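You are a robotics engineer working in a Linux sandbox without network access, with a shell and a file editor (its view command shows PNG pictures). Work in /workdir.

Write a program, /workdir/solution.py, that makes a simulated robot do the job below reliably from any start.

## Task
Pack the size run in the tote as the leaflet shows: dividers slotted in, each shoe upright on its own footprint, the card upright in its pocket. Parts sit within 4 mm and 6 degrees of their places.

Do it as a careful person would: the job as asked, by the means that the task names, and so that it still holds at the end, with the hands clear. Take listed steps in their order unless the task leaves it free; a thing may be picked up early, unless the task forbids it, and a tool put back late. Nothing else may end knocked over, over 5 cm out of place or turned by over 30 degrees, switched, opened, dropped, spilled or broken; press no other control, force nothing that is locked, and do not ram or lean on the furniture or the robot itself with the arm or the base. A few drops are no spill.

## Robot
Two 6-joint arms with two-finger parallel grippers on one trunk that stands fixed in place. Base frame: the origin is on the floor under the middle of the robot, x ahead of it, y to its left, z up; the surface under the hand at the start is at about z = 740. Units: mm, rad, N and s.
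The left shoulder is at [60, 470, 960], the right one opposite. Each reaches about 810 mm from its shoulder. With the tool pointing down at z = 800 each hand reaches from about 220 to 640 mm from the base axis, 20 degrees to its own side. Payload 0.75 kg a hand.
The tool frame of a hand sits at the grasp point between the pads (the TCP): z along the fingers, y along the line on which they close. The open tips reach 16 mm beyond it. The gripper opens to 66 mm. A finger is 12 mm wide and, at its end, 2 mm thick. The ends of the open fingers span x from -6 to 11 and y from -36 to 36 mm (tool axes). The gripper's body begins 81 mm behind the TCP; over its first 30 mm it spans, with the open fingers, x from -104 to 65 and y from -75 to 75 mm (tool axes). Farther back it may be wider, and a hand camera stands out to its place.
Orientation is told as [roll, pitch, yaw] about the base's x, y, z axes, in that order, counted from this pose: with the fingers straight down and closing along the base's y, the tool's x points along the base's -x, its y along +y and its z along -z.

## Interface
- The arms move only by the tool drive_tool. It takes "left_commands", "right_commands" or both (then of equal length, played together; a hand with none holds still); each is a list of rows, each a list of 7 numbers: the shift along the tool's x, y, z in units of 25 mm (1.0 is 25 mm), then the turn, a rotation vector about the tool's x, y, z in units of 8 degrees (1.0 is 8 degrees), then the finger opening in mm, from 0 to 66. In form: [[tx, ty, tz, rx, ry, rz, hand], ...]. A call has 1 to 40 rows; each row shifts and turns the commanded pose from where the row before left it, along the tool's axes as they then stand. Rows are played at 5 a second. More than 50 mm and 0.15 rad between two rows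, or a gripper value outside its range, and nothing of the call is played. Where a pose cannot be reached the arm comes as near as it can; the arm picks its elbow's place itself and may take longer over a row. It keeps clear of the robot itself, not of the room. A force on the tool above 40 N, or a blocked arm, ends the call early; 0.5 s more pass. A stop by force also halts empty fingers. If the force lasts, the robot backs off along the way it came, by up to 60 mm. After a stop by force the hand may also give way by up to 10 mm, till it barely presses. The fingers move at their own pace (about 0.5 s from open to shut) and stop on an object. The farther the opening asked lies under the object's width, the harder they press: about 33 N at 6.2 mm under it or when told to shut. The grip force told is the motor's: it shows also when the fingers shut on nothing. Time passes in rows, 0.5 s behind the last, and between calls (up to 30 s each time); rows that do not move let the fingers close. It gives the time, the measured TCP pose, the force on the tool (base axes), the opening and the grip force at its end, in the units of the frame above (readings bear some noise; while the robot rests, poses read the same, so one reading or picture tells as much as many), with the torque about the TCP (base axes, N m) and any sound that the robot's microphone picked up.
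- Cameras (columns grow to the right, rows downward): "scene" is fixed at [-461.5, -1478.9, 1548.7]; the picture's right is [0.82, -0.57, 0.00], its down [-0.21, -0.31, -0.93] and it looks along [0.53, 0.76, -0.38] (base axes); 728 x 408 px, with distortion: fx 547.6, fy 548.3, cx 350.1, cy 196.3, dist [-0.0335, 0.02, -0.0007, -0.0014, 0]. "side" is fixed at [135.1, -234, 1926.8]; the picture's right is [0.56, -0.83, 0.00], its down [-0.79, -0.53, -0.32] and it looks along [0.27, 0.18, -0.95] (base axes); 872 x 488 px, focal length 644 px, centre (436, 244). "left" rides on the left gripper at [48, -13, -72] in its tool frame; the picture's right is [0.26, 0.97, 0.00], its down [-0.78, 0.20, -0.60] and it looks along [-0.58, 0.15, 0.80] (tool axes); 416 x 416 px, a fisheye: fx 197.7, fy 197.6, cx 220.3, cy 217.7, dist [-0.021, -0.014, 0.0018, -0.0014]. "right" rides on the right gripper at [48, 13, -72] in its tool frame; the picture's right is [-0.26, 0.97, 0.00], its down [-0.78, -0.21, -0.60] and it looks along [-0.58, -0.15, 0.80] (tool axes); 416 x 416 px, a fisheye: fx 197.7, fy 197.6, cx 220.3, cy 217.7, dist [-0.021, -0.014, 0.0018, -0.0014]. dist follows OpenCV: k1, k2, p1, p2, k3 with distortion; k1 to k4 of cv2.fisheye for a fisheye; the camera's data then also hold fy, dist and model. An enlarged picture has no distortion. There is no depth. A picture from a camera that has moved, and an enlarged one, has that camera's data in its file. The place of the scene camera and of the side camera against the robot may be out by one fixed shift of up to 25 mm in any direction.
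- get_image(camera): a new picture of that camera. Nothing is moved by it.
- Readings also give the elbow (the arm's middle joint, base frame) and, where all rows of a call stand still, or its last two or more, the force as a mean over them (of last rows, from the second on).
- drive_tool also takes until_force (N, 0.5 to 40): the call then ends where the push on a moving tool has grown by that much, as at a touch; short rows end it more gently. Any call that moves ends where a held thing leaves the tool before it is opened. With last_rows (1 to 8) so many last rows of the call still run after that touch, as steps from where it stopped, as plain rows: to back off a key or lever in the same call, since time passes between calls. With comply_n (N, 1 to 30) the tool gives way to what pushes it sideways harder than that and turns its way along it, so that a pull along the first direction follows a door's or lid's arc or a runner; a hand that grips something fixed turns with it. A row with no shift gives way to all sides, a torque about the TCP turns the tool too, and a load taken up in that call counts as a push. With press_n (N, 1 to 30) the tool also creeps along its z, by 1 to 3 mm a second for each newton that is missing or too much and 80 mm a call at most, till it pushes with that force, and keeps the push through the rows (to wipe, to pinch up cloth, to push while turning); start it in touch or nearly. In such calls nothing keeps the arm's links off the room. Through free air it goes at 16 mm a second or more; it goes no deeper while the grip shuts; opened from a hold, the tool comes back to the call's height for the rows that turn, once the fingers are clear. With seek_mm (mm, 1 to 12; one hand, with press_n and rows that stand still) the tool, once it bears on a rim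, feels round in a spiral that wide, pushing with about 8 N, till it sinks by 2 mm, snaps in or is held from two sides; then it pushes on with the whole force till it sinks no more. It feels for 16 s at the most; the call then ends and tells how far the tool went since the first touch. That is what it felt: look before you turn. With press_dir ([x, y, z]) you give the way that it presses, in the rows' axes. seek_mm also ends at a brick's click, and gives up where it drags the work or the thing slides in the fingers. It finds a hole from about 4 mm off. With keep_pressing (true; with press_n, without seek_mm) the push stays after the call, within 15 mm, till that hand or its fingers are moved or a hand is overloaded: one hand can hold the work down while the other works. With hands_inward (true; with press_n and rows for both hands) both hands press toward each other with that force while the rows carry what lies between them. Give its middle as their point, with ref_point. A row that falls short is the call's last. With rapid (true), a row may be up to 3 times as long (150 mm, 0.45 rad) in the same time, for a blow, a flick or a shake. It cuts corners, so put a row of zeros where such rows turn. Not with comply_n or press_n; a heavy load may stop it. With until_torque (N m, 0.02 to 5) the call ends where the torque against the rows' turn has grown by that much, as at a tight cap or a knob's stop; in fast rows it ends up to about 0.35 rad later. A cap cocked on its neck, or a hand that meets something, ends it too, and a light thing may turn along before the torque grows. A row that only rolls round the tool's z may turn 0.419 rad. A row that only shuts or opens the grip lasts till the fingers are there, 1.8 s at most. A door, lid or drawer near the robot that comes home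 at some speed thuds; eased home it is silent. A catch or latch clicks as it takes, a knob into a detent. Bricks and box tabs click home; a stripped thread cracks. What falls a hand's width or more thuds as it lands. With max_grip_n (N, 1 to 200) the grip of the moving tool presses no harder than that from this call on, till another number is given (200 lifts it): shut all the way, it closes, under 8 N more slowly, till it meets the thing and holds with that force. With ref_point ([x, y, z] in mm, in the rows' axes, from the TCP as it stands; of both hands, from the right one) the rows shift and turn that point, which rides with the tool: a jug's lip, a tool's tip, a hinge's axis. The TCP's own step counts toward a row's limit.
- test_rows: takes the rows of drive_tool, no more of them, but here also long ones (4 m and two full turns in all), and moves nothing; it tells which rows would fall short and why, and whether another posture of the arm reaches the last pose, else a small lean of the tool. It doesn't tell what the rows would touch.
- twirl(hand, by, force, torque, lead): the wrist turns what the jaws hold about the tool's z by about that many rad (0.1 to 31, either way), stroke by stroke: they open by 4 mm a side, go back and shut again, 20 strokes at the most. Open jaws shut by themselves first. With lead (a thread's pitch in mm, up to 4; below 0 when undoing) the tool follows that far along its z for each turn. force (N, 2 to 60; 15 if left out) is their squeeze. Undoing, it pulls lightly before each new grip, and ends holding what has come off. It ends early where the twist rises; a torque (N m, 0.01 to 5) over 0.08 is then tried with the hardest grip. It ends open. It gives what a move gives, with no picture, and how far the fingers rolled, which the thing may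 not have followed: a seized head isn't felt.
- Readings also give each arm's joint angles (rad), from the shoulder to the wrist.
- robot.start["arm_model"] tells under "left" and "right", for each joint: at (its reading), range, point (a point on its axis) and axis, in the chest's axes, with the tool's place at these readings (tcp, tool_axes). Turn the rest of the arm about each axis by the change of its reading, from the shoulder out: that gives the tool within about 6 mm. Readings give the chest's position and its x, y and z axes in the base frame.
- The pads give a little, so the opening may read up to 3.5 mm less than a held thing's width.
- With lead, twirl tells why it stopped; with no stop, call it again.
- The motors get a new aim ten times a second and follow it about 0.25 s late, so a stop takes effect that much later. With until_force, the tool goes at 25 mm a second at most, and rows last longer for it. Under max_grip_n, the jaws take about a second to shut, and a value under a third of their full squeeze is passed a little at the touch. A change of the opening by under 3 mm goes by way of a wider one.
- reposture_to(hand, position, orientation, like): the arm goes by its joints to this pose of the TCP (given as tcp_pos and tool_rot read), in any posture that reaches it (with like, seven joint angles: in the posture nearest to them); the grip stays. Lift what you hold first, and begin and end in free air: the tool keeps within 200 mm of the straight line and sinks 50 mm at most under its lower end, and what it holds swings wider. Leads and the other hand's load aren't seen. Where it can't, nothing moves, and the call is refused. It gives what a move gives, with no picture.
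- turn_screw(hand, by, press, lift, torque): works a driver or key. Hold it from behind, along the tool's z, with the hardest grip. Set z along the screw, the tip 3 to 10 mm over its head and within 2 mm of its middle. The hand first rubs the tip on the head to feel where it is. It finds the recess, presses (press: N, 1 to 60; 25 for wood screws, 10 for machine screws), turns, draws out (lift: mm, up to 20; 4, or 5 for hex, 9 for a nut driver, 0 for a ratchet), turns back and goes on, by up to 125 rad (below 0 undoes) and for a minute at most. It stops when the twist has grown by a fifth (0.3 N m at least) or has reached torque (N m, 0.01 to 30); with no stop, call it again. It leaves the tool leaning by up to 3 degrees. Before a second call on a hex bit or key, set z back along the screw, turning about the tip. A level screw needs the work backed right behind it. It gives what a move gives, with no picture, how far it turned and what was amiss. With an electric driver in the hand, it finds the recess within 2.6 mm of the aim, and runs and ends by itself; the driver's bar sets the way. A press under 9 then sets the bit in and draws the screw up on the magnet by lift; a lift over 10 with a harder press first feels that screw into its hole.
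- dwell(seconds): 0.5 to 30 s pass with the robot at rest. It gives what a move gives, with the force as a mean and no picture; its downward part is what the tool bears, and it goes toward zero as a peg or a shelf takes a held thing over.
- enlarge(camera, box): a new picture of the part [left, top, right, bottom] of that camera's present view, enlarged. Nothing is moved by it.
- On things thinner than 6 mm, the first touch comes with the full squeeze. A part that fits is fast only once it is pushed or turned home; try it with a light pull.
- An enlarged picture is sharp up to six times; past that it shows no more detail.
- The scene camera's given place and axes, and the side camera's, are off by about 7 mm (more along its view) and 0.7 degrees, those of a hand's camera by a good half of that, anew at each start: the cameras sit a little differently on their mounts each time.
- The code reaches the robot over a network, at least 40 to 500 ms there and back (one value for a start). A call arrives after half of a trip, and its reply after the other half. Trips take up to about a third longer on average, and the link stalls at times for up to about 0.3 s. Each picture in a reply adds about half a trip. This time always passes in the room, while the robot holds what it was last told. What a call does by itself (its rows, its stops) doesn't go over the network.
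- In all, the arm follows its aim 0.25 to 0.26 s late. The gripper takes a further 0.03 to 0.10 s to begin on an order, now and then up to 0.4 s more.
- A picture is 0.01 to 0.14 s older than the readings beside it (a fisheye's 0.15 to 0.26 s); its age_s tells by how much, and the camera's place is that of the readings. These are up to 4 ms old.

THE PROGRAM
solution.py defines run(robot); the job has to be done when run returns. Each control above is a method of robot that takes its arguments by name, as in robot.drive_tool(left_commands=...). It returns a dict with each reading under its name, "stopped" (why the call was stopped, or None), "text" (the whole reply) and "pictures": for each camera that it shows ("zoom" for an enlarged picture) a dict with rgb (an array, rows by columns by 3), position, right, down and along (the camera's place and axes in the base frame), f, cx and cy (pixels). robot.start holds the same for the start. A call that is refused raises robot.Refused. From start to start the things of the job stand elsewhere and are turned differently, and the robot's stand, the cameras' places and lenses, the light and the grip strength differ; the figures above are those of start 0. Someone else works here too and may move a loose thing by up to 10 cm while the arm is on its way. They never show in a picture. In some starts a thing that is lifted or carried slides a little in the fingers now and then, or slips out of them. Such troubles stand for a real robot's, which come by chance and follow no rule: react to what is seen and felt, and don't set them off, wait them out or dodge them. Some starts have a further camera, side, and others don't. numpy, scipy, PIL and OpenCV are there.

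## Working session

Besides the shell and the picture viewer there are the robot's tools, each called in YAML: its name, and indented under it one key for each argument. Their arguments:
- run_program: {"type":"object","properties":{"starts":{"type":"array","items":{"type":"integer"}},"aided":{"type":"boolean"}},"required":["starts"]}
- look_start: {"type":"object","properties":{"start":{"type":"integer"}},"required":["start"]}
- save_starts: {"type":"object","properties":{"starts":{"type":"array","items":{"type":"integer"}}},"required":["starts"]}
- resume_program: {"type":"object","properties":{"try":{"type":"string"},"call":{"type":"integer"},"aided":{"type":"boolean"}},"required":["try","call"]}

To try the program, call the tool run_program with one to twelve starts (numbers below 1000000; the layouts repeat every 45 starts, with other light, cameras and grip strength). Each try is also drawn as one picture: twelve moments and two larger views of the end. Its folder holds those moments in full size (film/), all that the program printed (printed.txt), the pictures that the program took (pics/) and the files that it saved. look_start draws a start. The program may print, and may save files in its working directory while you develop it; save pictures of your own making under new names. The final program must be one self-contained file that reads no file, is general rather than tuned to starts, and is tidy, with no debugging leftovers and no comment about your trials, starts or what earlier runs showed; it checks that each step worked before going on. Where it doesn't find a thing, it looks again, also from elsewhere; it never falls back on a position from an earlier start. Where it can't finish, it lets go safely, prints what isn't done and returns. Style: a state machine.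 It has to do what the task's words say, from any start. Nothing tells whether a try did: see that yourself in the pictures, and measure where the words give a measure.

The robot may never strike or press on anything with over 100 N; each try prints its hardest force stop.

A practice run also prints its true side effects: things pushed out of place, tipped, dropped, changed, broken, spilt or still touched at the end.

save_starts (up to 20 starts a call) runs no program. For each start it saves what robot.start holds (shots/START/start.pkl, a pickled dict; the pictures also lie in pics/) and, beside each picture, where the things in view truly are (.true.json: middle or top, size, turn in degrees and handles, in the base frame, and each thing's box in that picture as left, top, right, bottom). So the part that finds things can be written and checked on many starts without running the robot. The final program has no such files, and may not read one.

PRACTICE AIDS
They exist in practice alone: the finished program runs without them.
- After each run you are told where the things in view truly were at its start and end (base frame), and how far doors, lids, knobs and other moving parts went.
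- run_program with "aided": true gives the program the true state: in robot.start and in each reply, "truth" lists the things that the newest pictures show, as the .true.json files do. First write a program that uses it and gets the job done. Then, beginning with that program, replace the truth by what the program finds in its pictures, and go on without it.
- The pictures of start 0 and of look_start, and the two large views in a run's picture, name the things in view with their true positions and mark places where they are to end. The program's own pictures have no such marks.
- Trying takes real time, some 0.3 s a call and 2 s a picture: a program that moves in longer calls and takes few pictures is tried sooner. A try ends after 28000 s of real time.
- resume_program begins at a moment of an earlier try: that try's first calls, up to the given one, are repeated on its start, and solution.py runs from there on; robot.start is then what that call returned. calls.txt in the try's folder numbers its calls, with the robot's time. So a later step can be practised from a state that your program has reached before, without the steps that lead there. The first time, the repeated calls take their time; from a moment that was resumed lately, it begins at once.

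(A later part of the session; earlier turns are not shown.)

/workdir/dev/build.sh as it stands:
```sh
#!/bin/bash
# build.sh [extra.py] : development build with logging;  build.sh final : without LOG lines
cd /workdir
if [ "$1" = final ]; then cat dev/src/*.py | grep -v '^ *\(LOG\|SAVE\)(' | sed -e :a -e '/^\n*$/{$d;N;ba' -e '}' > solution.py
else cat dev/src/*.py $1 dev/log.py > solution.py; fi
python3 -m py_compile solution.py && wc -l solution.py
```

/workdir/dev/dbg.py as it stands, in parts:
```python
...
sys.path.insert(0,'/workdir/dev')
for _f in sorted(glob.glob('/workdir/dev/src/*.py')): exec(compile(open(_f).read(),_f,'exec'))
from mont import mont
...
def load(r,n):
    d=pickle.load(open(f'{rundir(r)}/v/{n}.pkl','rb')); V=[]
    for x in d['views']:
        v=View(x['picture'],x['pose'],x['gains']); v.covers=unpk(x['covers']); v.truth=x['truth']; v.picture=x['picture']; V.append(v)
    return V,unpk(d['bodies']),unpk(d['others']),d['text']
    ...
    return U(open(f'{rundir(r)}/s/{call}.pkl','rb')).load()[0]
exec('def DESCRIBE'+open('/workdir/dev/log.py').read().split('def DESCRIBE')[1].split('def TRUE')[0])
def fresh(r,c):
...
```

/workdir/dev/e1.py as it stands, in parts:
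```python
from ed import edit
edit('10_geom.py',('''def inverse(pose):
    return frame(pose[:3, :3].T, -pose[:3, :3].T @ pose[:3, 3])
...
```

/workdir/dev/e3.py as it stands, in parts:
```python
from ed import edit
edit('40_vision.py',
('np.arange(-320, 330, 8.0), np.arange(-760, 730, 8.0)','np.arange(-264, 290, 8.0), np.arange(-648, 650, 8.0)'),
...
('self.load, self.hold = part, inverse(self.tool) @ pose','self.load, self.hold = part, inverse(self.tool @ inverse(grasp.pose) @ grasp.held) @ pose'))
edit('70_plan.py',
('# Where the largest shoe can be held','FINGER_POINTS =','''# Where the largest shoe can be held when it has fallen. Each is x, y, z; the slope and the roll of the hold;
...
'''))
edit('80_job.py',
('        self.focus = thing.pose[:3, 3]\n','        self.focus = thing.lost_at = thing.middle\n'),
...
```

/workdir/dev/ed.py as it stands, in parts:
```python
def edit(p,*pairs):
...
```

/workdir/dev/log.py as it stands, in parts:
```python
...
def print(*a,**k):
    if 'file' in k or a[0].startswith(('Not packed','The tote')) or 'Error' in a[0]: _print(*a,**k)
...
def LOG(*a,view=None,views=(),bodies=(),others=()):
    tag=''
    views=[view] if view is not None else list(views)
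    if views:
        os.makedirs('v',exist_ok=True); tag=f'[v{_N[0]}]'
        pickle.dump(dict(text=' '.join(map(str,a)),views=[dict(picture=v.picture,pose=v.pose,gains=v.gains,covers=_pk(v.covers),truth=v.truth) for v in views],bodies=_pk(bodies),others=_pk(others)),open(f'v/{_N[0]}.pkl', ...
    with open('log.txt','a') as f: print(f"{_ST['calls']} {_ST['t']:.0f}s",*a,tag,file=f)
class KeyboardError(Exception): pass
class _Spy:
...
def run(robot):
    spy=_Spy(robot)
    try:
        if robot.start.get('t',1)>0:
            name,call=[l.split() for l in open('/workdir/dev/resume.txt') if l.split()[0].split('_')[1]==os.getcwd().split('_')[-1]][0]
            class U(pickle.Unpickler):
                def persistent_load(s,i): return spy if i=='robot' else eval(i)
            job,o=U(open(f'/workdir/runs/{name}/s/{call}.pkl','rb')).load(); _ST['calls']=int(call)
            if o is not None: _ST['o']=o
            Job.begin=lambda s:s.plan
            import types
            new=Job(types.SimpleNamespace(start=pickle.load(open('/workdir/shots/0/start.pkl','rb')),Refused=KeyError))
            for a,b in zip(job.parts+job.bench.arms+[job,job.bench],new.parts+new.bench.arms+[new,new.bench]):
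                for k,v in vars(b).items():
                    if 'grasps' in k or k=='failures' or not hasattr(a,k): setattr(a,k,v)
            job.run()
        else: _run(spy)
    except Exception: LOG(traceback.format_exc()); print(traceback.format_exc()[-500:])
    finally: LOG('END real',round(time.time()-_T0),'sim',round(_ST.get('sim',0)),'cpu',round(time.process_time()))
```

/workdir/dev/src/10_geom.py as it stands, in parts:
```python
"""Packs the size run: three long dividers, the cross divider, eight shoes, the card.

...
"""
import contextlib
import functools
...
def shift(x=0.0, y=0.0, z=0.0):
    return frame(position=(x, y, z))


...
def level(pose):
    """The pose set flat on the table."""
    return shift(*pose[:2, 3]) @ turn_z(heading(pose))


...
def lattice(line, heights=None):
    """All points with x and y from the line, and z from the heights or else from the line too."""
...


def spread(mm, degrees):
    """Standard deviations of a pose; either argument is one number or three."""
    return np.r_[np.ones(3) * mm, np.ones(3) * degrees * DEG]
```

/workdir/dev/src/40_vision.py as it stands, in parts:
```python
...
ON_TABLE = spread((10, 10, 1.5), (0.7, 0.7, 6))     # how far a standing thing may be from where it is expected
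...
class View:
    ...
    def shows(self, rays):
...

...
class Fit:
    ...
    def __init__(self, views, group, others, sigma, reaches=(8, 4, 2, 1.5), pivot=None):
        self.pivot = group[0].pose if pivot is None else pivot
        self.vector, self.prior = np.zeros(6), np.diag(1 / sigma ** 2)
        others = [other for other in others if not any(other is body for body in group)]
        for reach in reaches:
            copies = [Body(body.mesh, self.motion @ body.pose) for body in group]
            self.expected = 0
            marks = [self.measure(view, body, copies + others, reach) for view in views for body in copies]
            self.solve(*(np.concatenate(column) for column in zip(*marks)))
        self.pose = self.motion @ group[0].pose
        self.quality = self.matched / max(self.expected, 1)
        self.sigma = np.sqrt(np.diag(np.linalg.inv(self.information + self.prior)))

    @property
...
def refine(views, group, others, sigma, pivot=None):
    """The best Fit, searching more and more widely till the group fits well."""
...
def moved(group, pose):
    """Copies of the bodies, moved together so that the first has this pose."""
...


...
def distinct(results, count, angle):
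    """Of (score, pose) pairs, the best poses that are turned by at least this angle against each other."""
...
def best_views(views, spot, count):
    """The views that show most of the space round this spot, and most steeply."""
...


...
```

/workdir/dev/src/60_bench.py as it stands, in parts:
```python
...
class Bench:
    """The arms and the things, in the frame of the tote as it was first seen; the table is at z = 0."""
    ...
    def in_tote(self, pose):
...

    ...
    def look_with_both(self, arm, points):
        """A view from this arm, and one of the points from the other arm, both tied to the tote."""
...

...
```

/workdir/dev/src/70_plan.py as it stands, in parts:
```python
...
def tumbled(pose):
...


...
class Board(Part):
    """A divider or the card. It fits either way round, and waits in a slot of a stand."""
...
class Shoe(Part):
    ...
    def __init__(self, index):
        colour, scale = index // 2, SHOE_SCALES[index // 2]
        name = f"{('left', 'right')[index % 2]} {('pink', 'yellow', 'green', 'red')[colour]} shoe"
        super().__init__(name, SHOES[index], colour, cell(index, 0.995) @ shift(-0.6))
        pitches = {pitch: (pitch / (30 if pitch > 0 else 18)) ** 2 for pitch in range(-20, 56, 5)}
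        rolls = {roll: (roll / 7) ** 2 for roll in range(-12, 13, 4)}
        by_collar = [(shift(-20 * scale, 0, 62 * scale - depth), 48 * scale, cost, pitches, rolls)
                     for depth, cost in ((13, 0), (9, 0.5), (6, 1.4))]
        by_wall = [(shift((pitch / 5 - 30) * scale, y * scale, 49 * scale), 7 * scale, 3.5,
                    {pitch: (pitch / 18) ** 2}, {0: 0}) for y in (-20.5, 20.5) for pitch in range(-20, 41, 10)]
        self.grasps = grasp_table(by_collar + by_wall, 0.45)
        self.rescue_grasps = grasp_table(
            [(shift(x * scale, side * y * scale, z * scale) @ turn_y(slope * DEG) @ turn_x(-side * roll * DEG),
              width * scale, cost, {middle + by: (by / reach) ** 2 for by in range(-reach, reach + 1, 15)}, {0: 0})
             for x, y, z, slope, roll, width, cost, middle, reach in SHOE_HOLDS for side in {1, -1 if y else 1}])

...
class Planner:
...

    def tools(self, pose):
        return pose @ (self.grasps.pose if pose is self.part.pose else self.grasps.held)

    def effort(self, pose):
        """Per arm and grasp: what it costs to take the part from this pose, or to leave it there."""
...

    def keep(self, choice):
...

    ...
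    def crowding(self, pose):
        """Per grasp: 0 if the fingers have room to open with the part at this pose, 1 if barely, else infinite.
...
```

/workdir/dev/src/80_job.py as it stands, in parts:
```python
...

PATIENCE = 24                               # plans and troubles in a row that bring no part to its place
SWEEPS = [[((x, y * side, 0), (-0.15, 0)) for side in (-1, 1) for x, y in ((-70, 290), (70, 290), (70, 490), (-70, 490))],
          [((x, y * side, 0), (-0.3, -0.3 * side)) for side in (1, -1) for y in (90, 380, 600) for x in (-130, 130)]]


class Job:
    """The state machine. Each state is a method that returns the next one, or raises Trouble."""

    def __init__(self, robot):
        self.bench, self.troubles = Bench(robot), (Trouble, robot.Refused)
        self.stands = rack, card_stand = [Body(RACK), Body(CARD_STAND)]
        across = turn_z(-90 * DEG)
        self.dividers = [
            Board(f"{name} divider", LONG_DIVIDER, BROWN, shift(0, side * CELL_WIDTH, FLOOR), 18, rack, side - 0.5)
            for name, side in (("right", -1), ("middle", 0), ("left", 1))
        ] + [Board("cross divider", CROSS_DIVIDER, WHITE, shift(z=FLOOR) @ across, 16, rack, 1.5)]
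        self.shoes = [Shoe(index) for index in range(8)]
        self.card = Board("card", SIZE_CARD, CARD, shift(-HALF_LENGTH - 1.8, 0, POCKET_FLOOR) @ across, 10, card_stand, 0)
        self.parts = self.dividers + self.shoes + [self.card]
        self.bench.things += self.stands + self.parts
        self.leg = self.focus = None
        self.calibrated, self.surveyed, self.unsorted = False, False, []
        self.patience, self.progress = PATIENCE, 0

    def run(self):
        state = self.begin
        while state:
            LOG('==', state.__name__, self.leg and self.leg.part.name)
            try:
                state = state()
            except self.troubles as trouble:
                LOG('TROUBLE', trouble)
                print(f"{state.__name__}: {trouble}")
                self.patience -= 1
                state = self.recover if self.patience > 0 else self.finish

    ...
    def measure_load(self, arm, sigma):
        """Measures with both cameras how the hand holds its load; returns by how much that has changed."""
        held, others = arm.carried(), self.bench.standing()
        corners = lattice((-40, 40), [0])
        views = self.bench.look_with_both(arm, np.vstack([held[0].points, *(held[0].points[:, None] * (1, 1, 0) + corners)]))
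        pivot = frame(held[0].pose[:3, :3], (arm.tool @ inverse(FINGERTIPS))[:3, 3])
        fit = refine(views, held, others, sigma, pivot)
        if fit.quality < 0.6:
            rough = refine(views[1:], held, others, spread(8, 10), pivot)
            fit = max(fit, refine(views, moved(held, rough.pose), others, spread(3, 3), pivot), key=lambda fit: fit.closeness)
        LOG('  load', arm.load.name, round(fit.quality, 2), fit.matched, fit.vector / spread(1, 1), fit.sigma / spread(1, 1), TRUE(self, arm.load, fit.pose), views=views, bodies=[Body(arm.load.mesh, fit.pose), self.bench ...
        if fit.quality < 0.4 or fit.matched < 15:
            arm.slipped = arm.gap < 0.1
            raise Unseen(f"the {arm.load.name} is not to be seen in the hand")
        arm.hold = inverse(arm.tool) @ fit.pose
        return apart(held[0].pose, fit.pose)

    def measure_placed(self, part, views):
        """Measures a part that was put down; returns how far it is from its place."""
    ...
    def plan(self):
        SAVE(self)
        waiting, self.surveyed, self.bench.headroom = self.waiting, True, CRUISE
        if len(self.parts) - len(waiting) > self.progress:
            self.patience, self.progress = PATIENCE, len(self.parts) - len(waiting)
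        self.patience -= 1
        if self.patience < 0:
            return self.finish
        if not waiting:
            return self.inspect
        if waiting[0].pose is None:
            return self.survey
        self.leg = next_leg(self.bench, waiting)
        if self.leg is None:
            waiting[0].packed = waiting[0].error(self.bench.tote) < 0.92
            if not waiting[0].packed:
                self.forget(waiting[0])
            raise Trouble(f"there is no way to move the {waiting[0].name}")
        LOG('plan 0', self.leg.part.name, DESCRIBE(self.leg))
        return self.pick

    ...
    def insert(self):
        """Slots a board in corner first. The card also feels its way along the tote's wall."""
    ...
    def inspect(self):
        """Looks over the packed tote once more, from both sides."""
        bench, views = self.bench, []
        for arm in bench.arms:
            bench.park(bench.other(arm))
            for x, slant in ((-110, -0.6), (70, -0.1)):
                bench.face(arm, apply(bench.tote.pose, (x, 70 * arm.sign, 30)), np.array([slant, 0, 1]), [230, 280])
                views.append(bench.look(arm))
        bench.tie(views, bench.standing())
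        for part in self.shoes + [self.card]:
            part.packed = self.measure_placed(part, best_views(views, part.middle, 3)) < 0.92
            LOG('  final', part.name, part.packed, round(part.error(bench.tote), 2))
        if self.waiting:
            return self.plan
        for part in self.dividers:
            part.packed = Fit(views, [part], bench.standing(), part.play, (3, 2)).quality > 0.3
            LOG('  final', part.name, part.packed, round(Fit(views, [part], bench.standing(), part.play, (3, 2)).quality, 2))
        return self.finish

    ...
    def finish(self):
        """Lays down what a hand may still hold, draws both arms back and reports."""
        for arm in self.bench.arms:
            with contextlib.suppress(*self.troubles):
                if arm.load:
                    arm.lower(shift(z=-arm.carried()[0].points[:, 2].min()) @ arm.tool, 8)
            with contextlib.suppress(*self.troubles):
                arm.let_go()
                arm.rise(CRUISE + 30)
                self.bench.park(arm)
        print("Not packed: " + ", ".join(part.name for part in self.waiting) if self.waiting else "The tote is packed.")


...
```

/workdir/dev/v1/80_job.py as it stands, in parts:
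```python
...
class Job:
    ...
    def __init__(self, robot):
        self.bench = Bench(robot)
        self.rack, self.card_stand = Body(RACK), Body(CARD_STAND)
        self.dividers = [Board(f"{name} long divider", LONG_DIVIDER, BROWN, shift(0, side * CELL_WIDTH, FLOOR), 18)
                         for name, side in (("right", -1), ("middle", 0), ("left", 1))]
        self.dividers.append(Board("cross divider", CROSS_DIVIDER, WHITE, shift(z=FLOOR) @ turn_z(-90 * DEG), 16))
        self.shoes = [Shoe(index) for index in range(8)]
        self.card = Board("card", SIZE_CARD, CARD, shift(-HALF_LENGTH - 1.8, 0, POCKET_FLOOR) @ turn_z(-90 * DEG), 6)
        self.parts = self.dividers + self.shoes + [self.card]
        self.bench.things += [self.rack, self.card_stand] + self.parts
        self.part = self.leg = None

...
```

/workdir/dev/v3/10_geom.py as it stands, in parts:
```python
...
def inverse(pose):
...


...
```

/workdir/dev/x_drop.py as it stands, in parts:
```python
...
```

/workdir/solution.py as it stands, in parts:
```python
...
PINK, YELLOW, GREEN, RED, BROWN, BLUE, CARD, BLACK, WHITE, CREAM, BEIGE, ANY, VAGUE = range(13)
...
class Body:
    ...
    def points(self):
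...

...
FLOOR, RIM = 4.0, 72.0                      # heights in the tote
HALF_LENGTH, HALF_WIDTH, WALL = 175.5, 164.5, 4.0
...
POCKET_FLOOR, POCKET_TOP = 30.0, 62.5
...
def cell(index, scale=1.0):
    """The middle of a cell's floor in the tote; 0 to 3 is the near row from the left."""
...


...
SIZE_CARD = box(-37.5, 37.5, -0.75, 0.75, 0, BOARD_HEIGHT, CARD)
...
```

```bash
cd /workdir/dev && cat src/60_bench.py
```

```text
# ---------------------------------------------------------------- the bench: room to move, and looking

DOWN = np.diag([-1.0, 1.0, -1.0, 1.0])      # the tool, pointing down and closing along y
CRUISE = 88.0                               # over all that stands on the table
LEAFLET = joined([box(180 + top / 2, 480, -280, 185, 0, top, ANY) for top in range(40, 281, 40)])
BACK_WALL = box(430, 600, -1000, 1000, 0, 900, ANY)
TRUNK = box(-300, 125, -1250, 310, -220, -120, ANY)     # from the left shoulder
SIGHT = unit(np.array([0.0, -0.3, 1.0]))    # the middle of what the fingers leave free of a picture
ATTITUDES = np.array([turn_z(yaw * DEG) @ turn_y(pitch * DEG) @ turn_x(roll * DEG) @ DOWN
                      for yaw in range(0, 360, 15) for pitch in (-40, -25, -10, 5, 20) for roll in (-25, 0, 25)])


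class Relief:
    """The height of the bodies over each spot of the table, widened by a margin."""

    PITCH, CORNER = 2.0, np.array([-700.0, -1000.0])

    def __init__(self, bodies, margin):
        self.heights = np.zeros((1000, 650), np.float32)
        triangles = np.vstack([body.points[body.mesh.faces] for body in bodies])
        triangles = triangles[np.argsort(triangles[:, :, 2].max(1))]
        for corners, top in zip(self.cells(triangles), triangles[:, :, 2].max(1)):
            cv2.fillConvexPoly(self.heights, corners, float(top))
        width = 2 * round(margin / self.PITCH) + 1
        self.heights = cv2.dilate(self.heights, cv2.getStructuringElement(cv2.MORPH_ELLIPSE, (width, width)))

    def cells(self, points):
        return np.rint((points[..., :2] - self.CORNER) / self.PITCH).astype(np.int32)

    def under(self, points):
        cells = np.clip(self.cells(points), 0, (649, 999))
        return self.heights[cells[..., 1], cells[..., 0]]

    def clearance(self, points):
        return (points[..., 2] - self.under(points)).min(-1)


class Bench:
    """The arms and the things, in the frame of the tote as it was first seen; the table is at z = 0."""

    def __init__(self, robot):
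        self.robot = robot
        self.arms = []
        self.arms += [Arm(robot, side, self.arms, shift(-470, 0, -TABLE)) for side in ("left", "right")]
        self.tote = Body(TOTE, np.eye(4))
        self.things, self.tote_lost, self.headroom = [self.tote], False, CRUISE

    def other(self, arm):
        return self.arms[arm is self.arms[0]]

    def standing(self, *but):
        """The things whose place is known and that no hand holds."""
        but = but + tuple(arm.load for arm in self.arms)
        return [thing for thing in self.things if thing.pose is not None and thing not in but]

    def in_tote(self, pose):
        return (np.abs((inverse(self.tote.pose) @ pose)[:2, 3]) < (HALF_LENGTH + 8, HALF_WIDTH)).all()

    def surroundings(self):
        return [Body(LEAFLET, np.eye(4)), Body(BACK_WALL, np.eye(4)), Body(TRUNK, self.arms[0].shoulder)]

    def airspace(self, arm, drops):
        """A test of whether the arm and its load are clear of everything at given joint angles.

        The other arm counts where it is when it has gone down by each of the drops. An arm that
        is too near to something may stay as near for the first part of its way.
        """
        relief, other = Relief(self.standing() + self.surroundings(), 10), self.other(arm)
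        points = cloud(other.limbs() + other.carried(), 15)
        neighbour = cKDTree(np.vstack([points - UP * drop for drop in drops]))

        def margins(joints):
            points = cloud(arm.limbs(joints, OPEN)[:4] + arm.carried(joints), 15)
            return np.array([points[:, 2].min() - self.headroom + 6, relief.clearance(points) - 5,
                             neighbour.query(points, distance_upper_bound=22)[0].min() - 22])

        present = np.minimum(margins(arm.joints) - 1, 0)
        return lambda joints: (margins(joints) > present * (np.abs(joints - arm.joints).sum() < 0.5)).all()

    def route(self, arm, goal, free):
        """Joint angles that lead through free air to the goal, or None."""
        def leg(a, b):
            return all(free(joints) for joints in np.linspace(a, b, int(np.abs(b - a).sum() / 0.12) + 3)[1:-1])

        start = arm.joints
        if leg(start, goal):
            return [goal]
        for rise, fold in itertools.product((0.12, 0.3, 0.55), (0, 0.3, 0.6)):
            tuck = np.array([0, -rise - 0.6 * fold, fold, 0, rise - 0.4 * fold, 0])
            for via in ([(start + goal) / 2 + tuck], [start + tuck, goal + tuck]):
                path = [start, *np.clip(via, *arm.limits), goal]
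                if all(map(free, path[1:-1])) and all(map(leg, path, path[1:])):
                    return path[1:]
        return None

    def travel(self, arm, goals, opening=None, drops=(0,)):
        """Takes the arm to the first of these joint angles to which the way is free."""
        free = self.airspace(arm, drops)
        for goal in itertools.islice(filter(free, filter(arm.allows, goals)), 8):
            path = self.route(arm, goal, free)
            if path:
                return arm.follow(path, opening, pace=30 if arm.load else 47)
        raise NoWay(f"the {arm.side} arm finds no free way")

    def park(self, arm):
        """Draws the arm back, out of the other arm's way."""
        if arm.sign * (arm.shoulder[1, 3] - arm.tool[1, 3]) > 130:
            self.travel(arm, [np.array([waist * arm.sign, -0.2, 1.9, 0, 1.4, arm.joints[5] * 0.7])
                              for waist in (-0.1, 0.3, 0.7)])

    def viewpoints(self, arm, target, distances):
        """Joint angles from which the arm's camera sees the target, and the directions to the camera."""
        tools = np.repeat(ATTITUDES, len(distances), 0)
        cameras = tools @ arm.mount
        directions = -cameras[:, :3, :3] @ SIGHT
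        tools[:, :3, 3] = target + directions * np.tile(distances, len(ATTITUDES))[:, None] - cameras[:, :3, 3]
        good = arm.reaches(tools) & (tools[:, 2, 3] > self.headroom + 25)
        return arm.nearest(tools[good]), directions[good]

    def face(self, arm, target, direction, distances):
        """Moves the arm so that it looks at the target, as nearly from this direction as it can."""
        joints, directions = self.viewpoints(arm, target, distances)
        cost = np.linalg.norm(directions - unit(direction), axis=1) + 0.04 * np.abs(joints - arm.joints).sum(1)
        self.travel(arm, joints[np.argsort(cost)], OPEN, (0, 45, 90) if self.other(arm).load else (0,))

    def look(self, arm, points=None):
        view = arm.look(points)
        view.covers = arm.limbs()[:2] + self.other(arm).limbs()
        return view

    def view_of(self, target, direction, distances, points=None):
        """A view of the target from the nearer arm."""
        arm = min(self.arms, key=lambda arm: np.linalg.norm(arm.shoulder[:3, 3] - target))
        self.park(self.other(arm))
        self.face(arm, target, direction, distances)
        return self.look(arm, points)

    def views_of(self, stations, distances, points=None):
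        """Views from those of the stations that can be reached; each is a target and the slant of the view."""
        views = []
        for target, slant in stations:
            with contextlib.suppress(NoWay):
                views.append(self.view_of(np.array(target), np.r_[slant, 1], distances, points))
        return views

    def anchor(self, view, others):
        """Corrects the view's pose by what it shows of the tote."""
        fit = Fit([view], [self.tote], others, spread(1.5, 0.25), (4, 2, 1.2), view.pose)
        LOG('    anchor', round(fit.quality, 2), fit.matched, fit.vector / spread(1, 1))
        if fit.quality > 0.3 and fit.matched > 40:
            view.pose = inverse(fit.motion) @ view.pose
            view.covers = moved(view.covers, inverse(fit.motion) @ view.covers[0].pose)

    def follow_tote(self, views, others):
        """Brings the tote's pose up to date, if the views show enough of it."""
        fit = refine(views, [self.tote], others, spread((3, 3, 0.01), (0.001, 0.001, 1)))
        LOG('    tote', round(fit.quality, 2), fit.matched, fit.vector / spread(1, 1))
        if fit.quality < 0.25 and fit.expected > 250:
            self.tote_lost = True
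            raise Trouble("the tote is not where it was")
        if fit.quality > 0.55 and fit.matched > 150 and np.linalg.norm(fit.vector / spread(1.5, 0.4)) > 1:
            self.move_tote(fit.pose)

    def move_tote(self, pose):
        move([thing for thing in self.standing() if self.in_tote(thing.pose)], level(pose))

    def tie(self, views, others):
        """Makes the views and the tote's pose agree."""
        self.follow_tote(views, others)
        for view in views:
            self.anchor(view, others)

    def look_with_both(self, arm, points):
        """A view from this arm, and one of the points from the other arm, both tied to the tote."""
        views = [self.look(arm), self.look(self.other(arm), points)]
        self.tie(views, self.standing() + arm.carried())
        return views

    def seek_tote(self, view, width, turns):
        """The Fit of the tote with all that is in it, within width and these turns of where it is expected."""
        group = [thing for thing in self.standing() if self.in_tote(thing.pose)]
        poses = [self.tote.pose @ turn_z(turn * DEG) for turn in turns]
        fits = [Fit([view], moved(group, pose), [], spread(20, 5), (14, 9, 5, 3, 2, 1.5))
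                for pose in distinct(search([view], group, [], poses, width, width // 8 + 1), 2, 0)]
        fit = max(fits, key=lambda fit: fit.quality)
        LOG('sight', round(fit.quality, 2), fit.matched, to_vector(fit.pose) / spread(1, 1), view=view, bodies=[Body(TOTE, fit.pose)])
        return fit if fit.quality > 0.5 and fit.matched > 100 else None

    def views_round_tote(self, arm):
        """Takes the arm from place to place over the tote, and yields a view from each."""
        self.park(self.other(arm))
        for x, y in ((0, 0), (-60, 100), (-60, -100), (60, 0)):
            self.face(arm, apply(self.tote.pose, (x, y, 0)), np.array([-0.4, 0.4 * arm.sign, 1]), [430])
            yield self.look(arm)

    def regain_tote(self, arm):
        for view in self.views_round_tote(arm):
            fit = self.seek_tote(view, 128, range(-24, 25, 8))
            if fit:
                self.move_tote(fit.pose)
                self.tote_lost = False
                return
        raise Trouble("the tote is not to be found")

    # calibration

    def learn(self, arm, view, width, turns):
        """Learns about the arm from where its view shows the tote; returns whether it does."""
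        fit = self.seek_tote(view, width, turns)
        if fit is None:
            return False
        if not arm.sightings:
            arm.rough_shoulder = inverse(level(fit.pose)) @ arm.rough_shoulder
        view.pose = inverse(fit.pose) @ view.pose
        fit = Fit([view], [self.tote], [], spread(20, 5), (1.5,), view.pose)
        doubt = np.linalg.inv(fit.information + fit.prior) + np.diag(spread(0.4, 0.08) ** 2)
        weight = np.linalg.cholesky(np.linalg.inv(doubt)).T
        arm.sightings.append((arm.readings, inverse(fit.motion) @ view.pose, weight))
        arm.balances.append(view.floor_balance(self.tote))
        misses = arm.calibrate()
        LOG('  misses', arm.side, misses.max().round(1), arm.errors / np.r_[spread(1, 1), [DEG] * 6, spread(1, 1)])
        if misses.max() > 9:
            raise Trouble("the sightings of the tote do not agree")
        return True

    def calibrate(self, arm):
        """Looks at the tote in very different postures and fits the arm's errors to what it sees."""
        arm.sightings = []
        if not any(self.learn(arm, view, 240, range(-24, 25, 8)) for view in self.views_round_tote(arm)):
            raise Trouble("the tote is not to be found")
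        joints, directions = self.viewpoints(arm, np.array([-20, 20 * arm.sign, 0]), [250, 350, 450])
        joints = joints[directions[:, 2] > 0.62]
        for _ in range(16):
            seen = np.array([sighting[0] for sighting in arm.sightings] + [arm.readings])
            novelty = np.linalg.norm((joints[:, None] - seen) * (3, 2, 2, 1.5, 1.5, 0.7), axis=2).min(1)
            self.travel(arm, joints[np.argsort(-novelty)])
            self.learn(arm, self.look(arm), *((64, (-6, 0, 6)) if len(arm.sightings) < 4 else (0, (0,))))
            if len(arm.sightings) == 10:
                return
        raise Trouble(f"the {arm.side} camera does not see the tote well enough")

    def confirm(self, arm):
        """Makes sure that the tote still stands where this arm has seen it."""
        if not any(self.learn(arm, view, 0, (0,)) for view in self.views_round_tote(arm)):
            raise Trouble("the tote is not where it was")
```

```bash
cd /workdir && ls shots/0 shots/0/pics start0/pics; python3 -c "
import json
d=json.load(open('shots/0/pics/000_side.true.json'))
print(type(d), d.keys() if isinstance(d,dict) else len(d))
for t in (d if isinstance(d,list) else sum([v for v in d.values() if isinstance(v,list)],[])): print(t)
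"; ls; ls tries 2>/dev/null | tail -5
```

```text
shots/0:
pics
start.pkl

shots/0/pics:
000_left.json
000_left.png
000_left.true.json
000_right.json
000_right.png
000_right.true.json
000_scene.json
000_scene.png
000_scene.true.json
000_side.json
000_side.png
000_side.true.json

start0/pics:
000_left.json
000_left.png
000_right.json
000_right.png
000_scene.json
000_scene.png
000_side.json
000_side.png
<class 'dict'> dict_keys(['time_s', 'things'])
{'name': 'brown divider', 'centre': [550.0, 161.0, 776.0], 'size': [341.0, 3.0, 60.0], 'yaw': -1.0, 'tilt': 0, 'foot_top_z': [746.0, 806.0], 'box': [333, 97, 440, 241]}
{'name': 'brown divider', 'centre': [551.0, 197.0, 776.0], 'size': [341.0, 3.0, 60.0], 'yaw': -1.0, 'tilt': 0, 'foot_top_z': [746.0, 806.0], 'box': [318, 88, 426, 231]}
{'name': 'brown divider', 'centre': [551.0, 233.0, 776.0], 'size': [341.0, 3.0, 60.0], 'yaw': -1.0, 'tilt': 0, 'foot_top_z': [746.0, 806.0], 'box': [302, 79, 411, 221]}
{'name': 'white divider', 'centre': [552.0, 269.0, 776.0], 'size': [319.0, 3.0, 60.0], 'yaw': -1.0, 'tilt': 0, 'foot_top_z': [746.0, 806.0], 'box': [291, 75, 394, 207]}
{'name': 'pink shoe', 'centre': [430.0, -501.0, 771.0], 'size': [54.0, 135.0, 62.0], 'yaw': -35.0, 'tilt': 0, 'foot_top_z': [740.0, 802.0], 'box': [635, 379, 692, 455]}
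{'name': 'pink shoe', 'centre': [640.0, -279.0, 771.0], 'size': [54.0, 135.0, 62.0], 'yaw': -97.0, 'tilt': 0, 'foot_top_z': [740.0, 802.0], 'box': [583, 226, 634, 282]}
{'name': 'yellow shoe', 'centre': [399.0, 451.0, 773.0], 'size': [58.0, 144.0, 67.0], 'yaw': 15.0, 'tilt': 0, 'foot_top_z': [740.0, 807.0], 'box': [195, 137, 260, 176]}
{'name': 'yellow shoe', 'centre': [608.0, -471.0, 773.0], 'size': [58.0, 144.0, 67.0], 'yaw': -95.0, 'tilt': 0, 'foot_top_z': [740.0, 807.0], 'box': [665, 291, 719, 355]}
{'name': 'green shoe', 'centre': [419.0, -276.0, 775.0], 'size': [61.0, 153.0, 71.0], 'yaw': -86.0, 'tilt': 0, 'foot_top_z': [740.0, 811.0], 'box': [522, 313, 575, 387]}
{'name': 'green shoe', 'centre': [517.0, -376.0, 775.0], 'size': [61.0, 153.0, 71.0], 'yaw': 84.0, 'tilt': 0, 'foot_top_z': [740.0, 811.0], 'box': [590, 297, 656, 375]}
{'name': 'red shoe', 'centre': [600.0, -579.0, 778.0], 'size': [65.0, 163.0, 75.0], 'yaw': -98.0, 'tilt': 0, 'foot_top_z': [740.0, 815.0], 'box': [713, 324, 779, 396]}
{'name': 'red shoe', 'centre': [581.0, 424.0, 777.0], 'size': [65.0, 163.0, 75.0], 'yaw': 162.0, 'tilt': 0, 'foot_top_z': [740.0, 815.0], 'box': [265, 55, 325, 129]}
{'name': 'size run card', 'centre': [310.0, 217.0, 776.0], 'size': [74.0, 2.0, 60.0], 'yaw': -100.0, 'tilt': 2, 'foot_top_z': [746.0, 806.0], 'box': [274, 231, 307, 268]}
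{'name': 'grooved tote', 'centre': [491.0, -50.0, 776.0], 'size': [329.0, 358.0, 72.0], 'yaw': -90.0, 'tilt': 0, 'foot_top_z': [740.0, 812.0], 'box': [336, 127, 592, 364]}
{'name': 'shoe strap', 'centre': [426.0, -275.0, 793.0], 'handles': [[421.0, -248.0, 777.0]], 'moves': 'turns', 'axis': [1.0, 0.07, 0.0], 'pivot': [425.0, -302.0, 774.0], 'now': -0.0, 'shut_open': [0.0, 110.0], 'box': [534, 333, 567, 358]}
{'name': 'shoe strap', 'centre': [397.0, 459.0, 790.0], 'handles': [[373.0, 449.0, 775.0]], 'moves': 'turns', 'axis': [-0.26, 0.97, 0.0], 'pivot': [422.0, 462.0, 772.0], 'now': -0.0, 'shut_open': [0.0, 110.0], 'box': [211, 137, 230, 165]}
__pycache__
dev
mont.py
pics
runs
shots
solution.py
start0
tmp
```

```bash
cd /workdir; ls runs/027_start16; cat runs/027_start16/printed.txt | tail -5
```

```text
calls.txt
film
film.png
log.txt
pics
printed.txt
s
solution.py
truth.pkl
v
The tote is packed.
```

```bash
cd /workdir/dev && cp -r src v4 && cat ed.py && cat src/*.py | grep -v '^ *\(LOG\|SAVE\)(' > /tmp/f.py && awk 'length>120 {print FNR": "$0}' /tmp/f.py; python3 -m pyflakes /tmp/f.py; python3 -m pylint --version; python3 -m pycodestyle --version; grep -h " miss " ../runs/027_*/log.txt | awk '{print $4}' | sort -n | uniq -c | awk '{printf "%s:%s ", $2,$1}'
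```

```text
def edit(p,*pairs):
    p='/workdir/dev/src/'+p; s=open(p).read()
    for pr in pairs:
        if len(pr)==3:
            assert s.count(pr[0])==1,(p,pr[0],s.count(pr[0]))
            i=s.index(pr[0]); j=s.index(pr[1],i+1) if pr[1] else len(s); s=s[:i]+pr[2]+s[j:]
        else:
            assert s.count(pr[0])==1,(p,pr[0],s.count(pr[0])); s=s.replace(*pr)
    open(p,'w').write(s)
703:         gains = np.pad((shares - np.maximum(expected, 0.3)[:, None]) * view.shows(rays @ axes.T)[:, None], ((0, 0), (0, 2)))
712:         points, offsets = np.float32(rays[owner == 0] * depth[owner == 0, None]), np.float32(offsets @ self.pose[:3, :3])
714:         i, j = (np.clip(across / z * np.float32(self.f) + (self.HALF + 0.5), 0, 2 * self.HALF).astype(int) for across in (x, y))
736:     fits = [Fit(views, [Body(mesh, pose @ middle)], known, spread(8, 8), (5, 3, 2, 1.5), pose) for pose in distinct(results, 4, 15)]
1473:         for x, y, side, yaw in itertools.product(range(150, -181, -30), range(615, 214, -20), (1, -1), range(0, 360, 30)):
1554:         self.keep(np.argsort((self.effort(self.part.pose) + self.costs / 2).min(0) + self.crowding(self.part.pose))[:100])
1603: SWEEPS = [[((x, y * side, 0), (-0.15, 0)) for side in (-1, 1) for x, y in ((-70, 290), (70, 290), (70, 490), (-70, 490))],
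1619:         self.card = Board("card", SIZE_CARD, CARD, shift(-HALF_LENGTH - 1.8, 0, POCKET_FLOOR) @ across, 10, card_stand, 0)
1659:         sigma, pivot = (spread(4, 3), thing.middle) if thing in self.shoes and thing.fallen else (ON_TABLE, thing.pose[:3, 3])
1713:                 shoe.pose = fit.pose if tumbled(fit.pose) else shift(z=FLOOR * self.bench.in_tote(fit.pose)) @ level(fit.pose)
1720:         views = self.bench.look_with_both(arm, np.vstack([held[0].points, *(held[0].points[:, None] * (1, 1, 0) + corners)]))
1725:             fit = max(fit, refine(views, moved(held, rough.pose), others, spread(3, 3), pivot), key=lambda fit: fit.closeness)
1951:         error = self.measure_placed(part, self.bench.look_with_both(arm, np.vstack([part.points - 40, part.points + 40])))
0:38 0.03:2 0.04:2 0.05:2 0.06:2 0.07:1 0.08:2 0.09:1 0.11:3 0.12:1 0.14:2 0.15:3 0.18:2 0.19:1 0.2:5 0.23:1 0.24:1 0.25:2 0.26:4 0.29:2 0.3:1 0.31:2 0.33:2 0.34:2 0.35:1 0.37:1 0.41:1 0.46:2 0.47:2 0.48:1 0.49:1 0.5:1 0.55:2 0.64:1 0.72:1 0.75:1 20.03:1 40.3:1 47.07:1 47.2:1 58.95:1 74.04:1 74.37:1 74.4:1 74.51:1 
python3.13: No module named pyflakes
python3.13: No module named pylint
python3.13: No module named pycodestyle
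```

```bash
cd /workdir/dev && cat > /tmp/e.py <<'EOF'
import sys; sys.path.insert(0,'/workdir/dev')
from ed import edit
edit('10_geom.py',('"""Packs the size run','import contextlib','''"""Packs the size run as the leaflet shows: three long dividers, the cross divider, eight shoes, the card.

Everything is measured with the two hand cameras, by fitting models of the parts to the pictures. The tote
serves as the calibration target for both arms. Lengths are in mm and angles in rad; poses are 4 x 4 matrices
in the frame of the tote as it was first seen, with the table at z = 0.

The state machine is the class Job, at the end:

    begin > calibrate > survey > tell_feet > plan
    plan > pick > (hand_over) > carry > insert | set_down | lay_aside > release > check > plan
    plan > inspect > finish
    any trouble > recover > survey | carry | turn_back, or finish when nothing helps
"""
'''))
edit('40_vision.py',
('''        gains = np.pad((shares - np.maximum(expected, 0.3)[:, None]) * view.shows(rays @ axes.T)[:, None], ((0, 0), (0, 2)))
''','''        gains = (shares - np.maximum(expected, 0.3)[:, None]) * view.shows(rays @ axes.T)[:, None]
        gains = np.pad(gains, ((0, 0), (0, 2)))
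'''),
('''        points, offsets = np.float32(rays[owner == 0] * depth[owner == 0, None]), np.float32(offsets @ self.pose[:3, :3])
        x, y, z = points.T[:, None] + offsets.T[..., None]
        i, j = (np.clip(across / z * np.float32(self.f) + (self.HALF + 0.5), 0, 2 * self.HALF).astype(int) for across in (x, y))
''','''        points = np.float32(rays[owner == 0] * depth[owner == 0, None])
        x, y, z = points.T[:, None] + np.float32(offsets @ self.pose[:3, :3]).T[..., None]
        i, j = (np.clip(across / z * np.float32(self.f) + (self.HALF + 0.5), 0, 2 * self.HALF).astype(int)
                for across in (x, y))
'''),
('''(5, 3, 2, 1.5), pose) for pose in distinct(results, 4, 15)]''','''(5, 3, 2, 1.5), pose)
            for pose in distinct(results, 4, 15)]'''),
('''        self.sigma = np.sqrt(np.diag(np.linalg.inv(self.information + self.prior)))
''',''))
edit('60_bench.py',
('doubt = np.linalg.inv(fit','doubt = inverse(fit'),('cholesky(np.linalg.inv(doubt))','cholesky(inverse(doubt))'),
('''"""The arms and the things, in the frame of the tote as it was first seen; the table is at z = 0."""''','''"""The arms and the things on the table."""'''),
('''        self.robot = robot
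        self.arms = []''','''        self.arms = []'''))
edit('70_plan.py',
('cell(index, 0.995) @ shift(-0.6)','cell(index) @ shift(-0.5)'),
('''        for x, y, side, yaw in itertools.product(range(150, -181, -30), range(615, 214, -20), (1, -1), range(0, 360, 30)):
''','''        places = itertools.product(range(150, -181, -30), range(615, 214, -20), (1, -1))
        for (x, y, side), yaw in itertools.product(places, range(0, 360, 30)):
'''),
('''        self.keep(np.argsort((self.effort(self.part.pose) + self.costs / 2).min(0) + self.crowding(self.part.pose))[:100])
''','''        if not len(self.grasps):
            return None
        taking = (self.effort(self.part.pose) + self.costs / 2).min(0) + self.crowding(self.part.pose)
        self.keep(np.argsort(taking)[:100])
'''),
('''    def tools(self, pose):
''','''    def tools(self, pose):
        """Per grasp: the tool as it takes the part from where it is, or as it holds it at any other pose."""
'''))
edit('80_job.py',
('SWEEPS = [[','''

class Job''','''# Rounds of views of the table, each view a target and a slant: beside the tote, then everywhere.
SWEEPS = [
    [((x, y * side, 0), (-0.15, 0)) for side in (-1, 1) for x, y in ((-70, 290), (70, 290), (70, 490), (-70, 490))],
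    [((x, y * side, 0), (-0.3, -0.3 * side)) for side in (1, -1) for y in (90, 380, 600) for x in (-130, 130)]]
'''),
('''        self.bench, self.troubles = Bench(robot), (Trouble, robot.Refused)
''','''        self.bench = Bench(robot)
'''),
('''        self.card = Board("card", SIZE_CARD, CARD, shift(-HALF_LENGTH - 1.8, 0, POCKET_FLOOR) @ across, 10, card_stand, 0)
''','''        pocket = shift(-HALF_LENGTH - 1.8, 0, POCKET_FLOOR) @ across
        self.card = Board("card", SIZE_CARD, CARD, pocket, 10, card_stand, 0)
'''),
('''            except self.troubles as trouble:
                LOG('TROUBLE', trouble)
''','''            except Exception as trouble:        # a refused call or a failed fit is a trouble like any other
                LOG('TROUBLE', trouble, '' if isinstance(trouble, Trouble) else traceback.format_exc())
'''),
('''        sigma, pivot = (spread(4, 3), thing.middle) if thing in self.shoes and thing.fallen else (ON_TABLE, thing.pose[:3, 3])
''','''        fallen = thing in self.shoes and thing.fallen
        sigma, pivot = (spread(4, 3), thing.middle) if fallen else (ON_TABLE, thing.pose[:3, 3])
'''),
('''                shoe.pose = fit.pose if tumbled(fit.pose) else shift(z=FLOOR * self.bench.in_tote(fit.pose)) @ level(fit.pose)
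''','''                upright = shift(z=FLOOR * self.bench.in_tote(fit.pose)) @ level(fit.pose)
                shoe.pose = fit.pose if tumbled(fit.pose) else upright
'''),
('''        corners = lattice((-40, 40), [0])
        views = self.bench.look_with_both(arm, np.vstack([held[0].points, *(held[0].points[:, None] * (1, 1, 0) + corners)]))
''','''        beneath = held[0].points[:, None] * (1, 1, 0) + lattice((-40, 40), [0])
        views = self.bench.look_with_both(arm, np.vstack([held[0].points, *beneath]))
'''),
('''            fit = max(fit, refine(views, moved(held, rough.pose), others, spread(3, 3), pivot), key=lambda fit: fit.closeness)
''','''            afresh = refine(views, moved(held, rough.pose), others, spread(3, 3), pivot)
            fit = afresh if afresh.closeness > fit.closeness else fit
'''),
('''        error = self.measure_placed(part, self.bench.look_with_both(arm, np.vstack([part.points - 40, part.points + 40])))
        part.packed = error < min(0.55 + 0.12 * part.placings, 0.85)
''','''        views = self.bench.look_with_both(arm, np.vstack([part.points - 40, part.points + 40]))
        error = self.measure_placed(part, views)
        part.packed = error < min(WELL_PLACED + 0.1 * part.placings, JUST_PLACED)
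'''),
('''waiting[0].error(self.bench.tote) < 0.92''','''waiting[0].error(self.bench.tote) < JUST_PLACED'''),
('''best_views(views, part.middle, 3)) < 0.92''','''best_views(views, part.middle, 3)) < JUST_PLACED'''),
('''that bring no part to its place
''','''that bring no part to its place
WELL_PLACED, JUST_PLACED = 0.55, 0.88       # shares of the error that the task allows
'''),
('''            with contextlib.suppress(*self.troubles):
                if arm.load''','''            with contextlib.suppress(Exception):
                if arm.load'''),
('''            with contextlib.suppress(*self.troubles):
                arm.let_go''','''            with contextlib.suppress(Exception):
                arm.let_go'''))
import re
p='/workdir/dev/src/80_job.py'; s=open(p).read(); s=s.replace(' fit.sigma / spread(1, 1),',''); open(p,'w').write(s)
import glob
fs=sorted(glob.glob('/workdir/dev/src/*.py'))
for f in fs:
    s=open(f).read().strip('\n'); open(f,'w').write(s+('\n' if f==fs[-1] else '\n\n' if '30_' in f else '\n\n\n'))
p='/workdir/dev/log.py'; s=open(p).read(); s=s.replace('class KeyboardError(Exception)','class KeyboardError(BaseException)').replace("except Exception: LOG(traceback","except (Exception,KeyboardError): LOG(traceback"); open(p,'w').write(s)
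EOF
python3 /tmp/e.py && grep -n "\.sigma\|bench.robot\|self.robot" src/*.py | grep -v 50_arm; ./build.sh final && awk 'length>120' ../solution.py
cat > /tmp/unused.py <<'EOF'
import ast,collections,re
src=open('/workdir/solution.py').read(); T=ast.parse(src)
loads=collections.Counter(); 
for n in ast.walk(T):
    if isinstance(n,ast.Name) and isinstance(n.ctx,ast.Load): loads[n.id]+=1
    if isinstance(n,ast.Attribute) and isinstance(n.ctx,ast.Load): loads[n.attr]+=1
for n in ast.walk(T):
    if isinstance(n,(ast.FunctionDef,ast.ClassDef)) and not loads[n.name] and not n.name.startswith('__'): print('unused def',n.name)
    if isinstance(n,ast.Attribute) and isinstance(n.ctx,ast.Store) and not loads[n.attr]: print('unused attr',n.attr,n.lineno)
    if isinstance(n,ast.Name) and isinstance(n.ctx,ast.Store) and not loads[n.id] and n.id!='_': print('unused name',n.id,n.lineno)
    if isinstance(n,ast.FunctionDef):
        L={m.id for m in ast.walk(n) if isinstance(m,ast.Name) and isinstance(m.ctx,ast.Load)}
        S={m.id for m in ast.walk(n) if isinstance(m,ast.Name) and isinstance(m.ctx,ast.Store)}|{a.arg for a in n.args.args}
        if S-L-{'_','self'}: print('unused local',n.name,S-L-{'_','self'})
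import builtins
defined={n.id for n in ast.walk(T) if isinstance(n,ast.Name) and isinstance(n.ctx,ast.Store)}|{n.name for n in ast.walk(T) if isinstance(n,(ast.FunctionDef,ast.ClassDef))}|{n.arg for n in ast.walk(T) if isinstance(n,ast.arg)}|{(a.asname or a.name) for n in ast.walk(T) if isinstance(n,(ast.Import,ast.ImportFrom)) for a in n.names}|set(dir(builtins))|{n.name for n in ast.walk(T) if isinstance(n,ast.ExceptHandler)}
print('undefined',{n.id for n in ast.walk(T) if isinstance(n,ast.Name)}-defined)
EOF
python3 /tmp/unused.py
```

```text
2045 solution.py
undefined set()
```

```bash
cd /workdir && rm -f dev/STOP && dev/build.sh dev/x_drop.py && nproc && df -h /workdir | tail -1
```

```text
2176 solution.py
2
/dev/vda        252G   12G   70G  15% /
```

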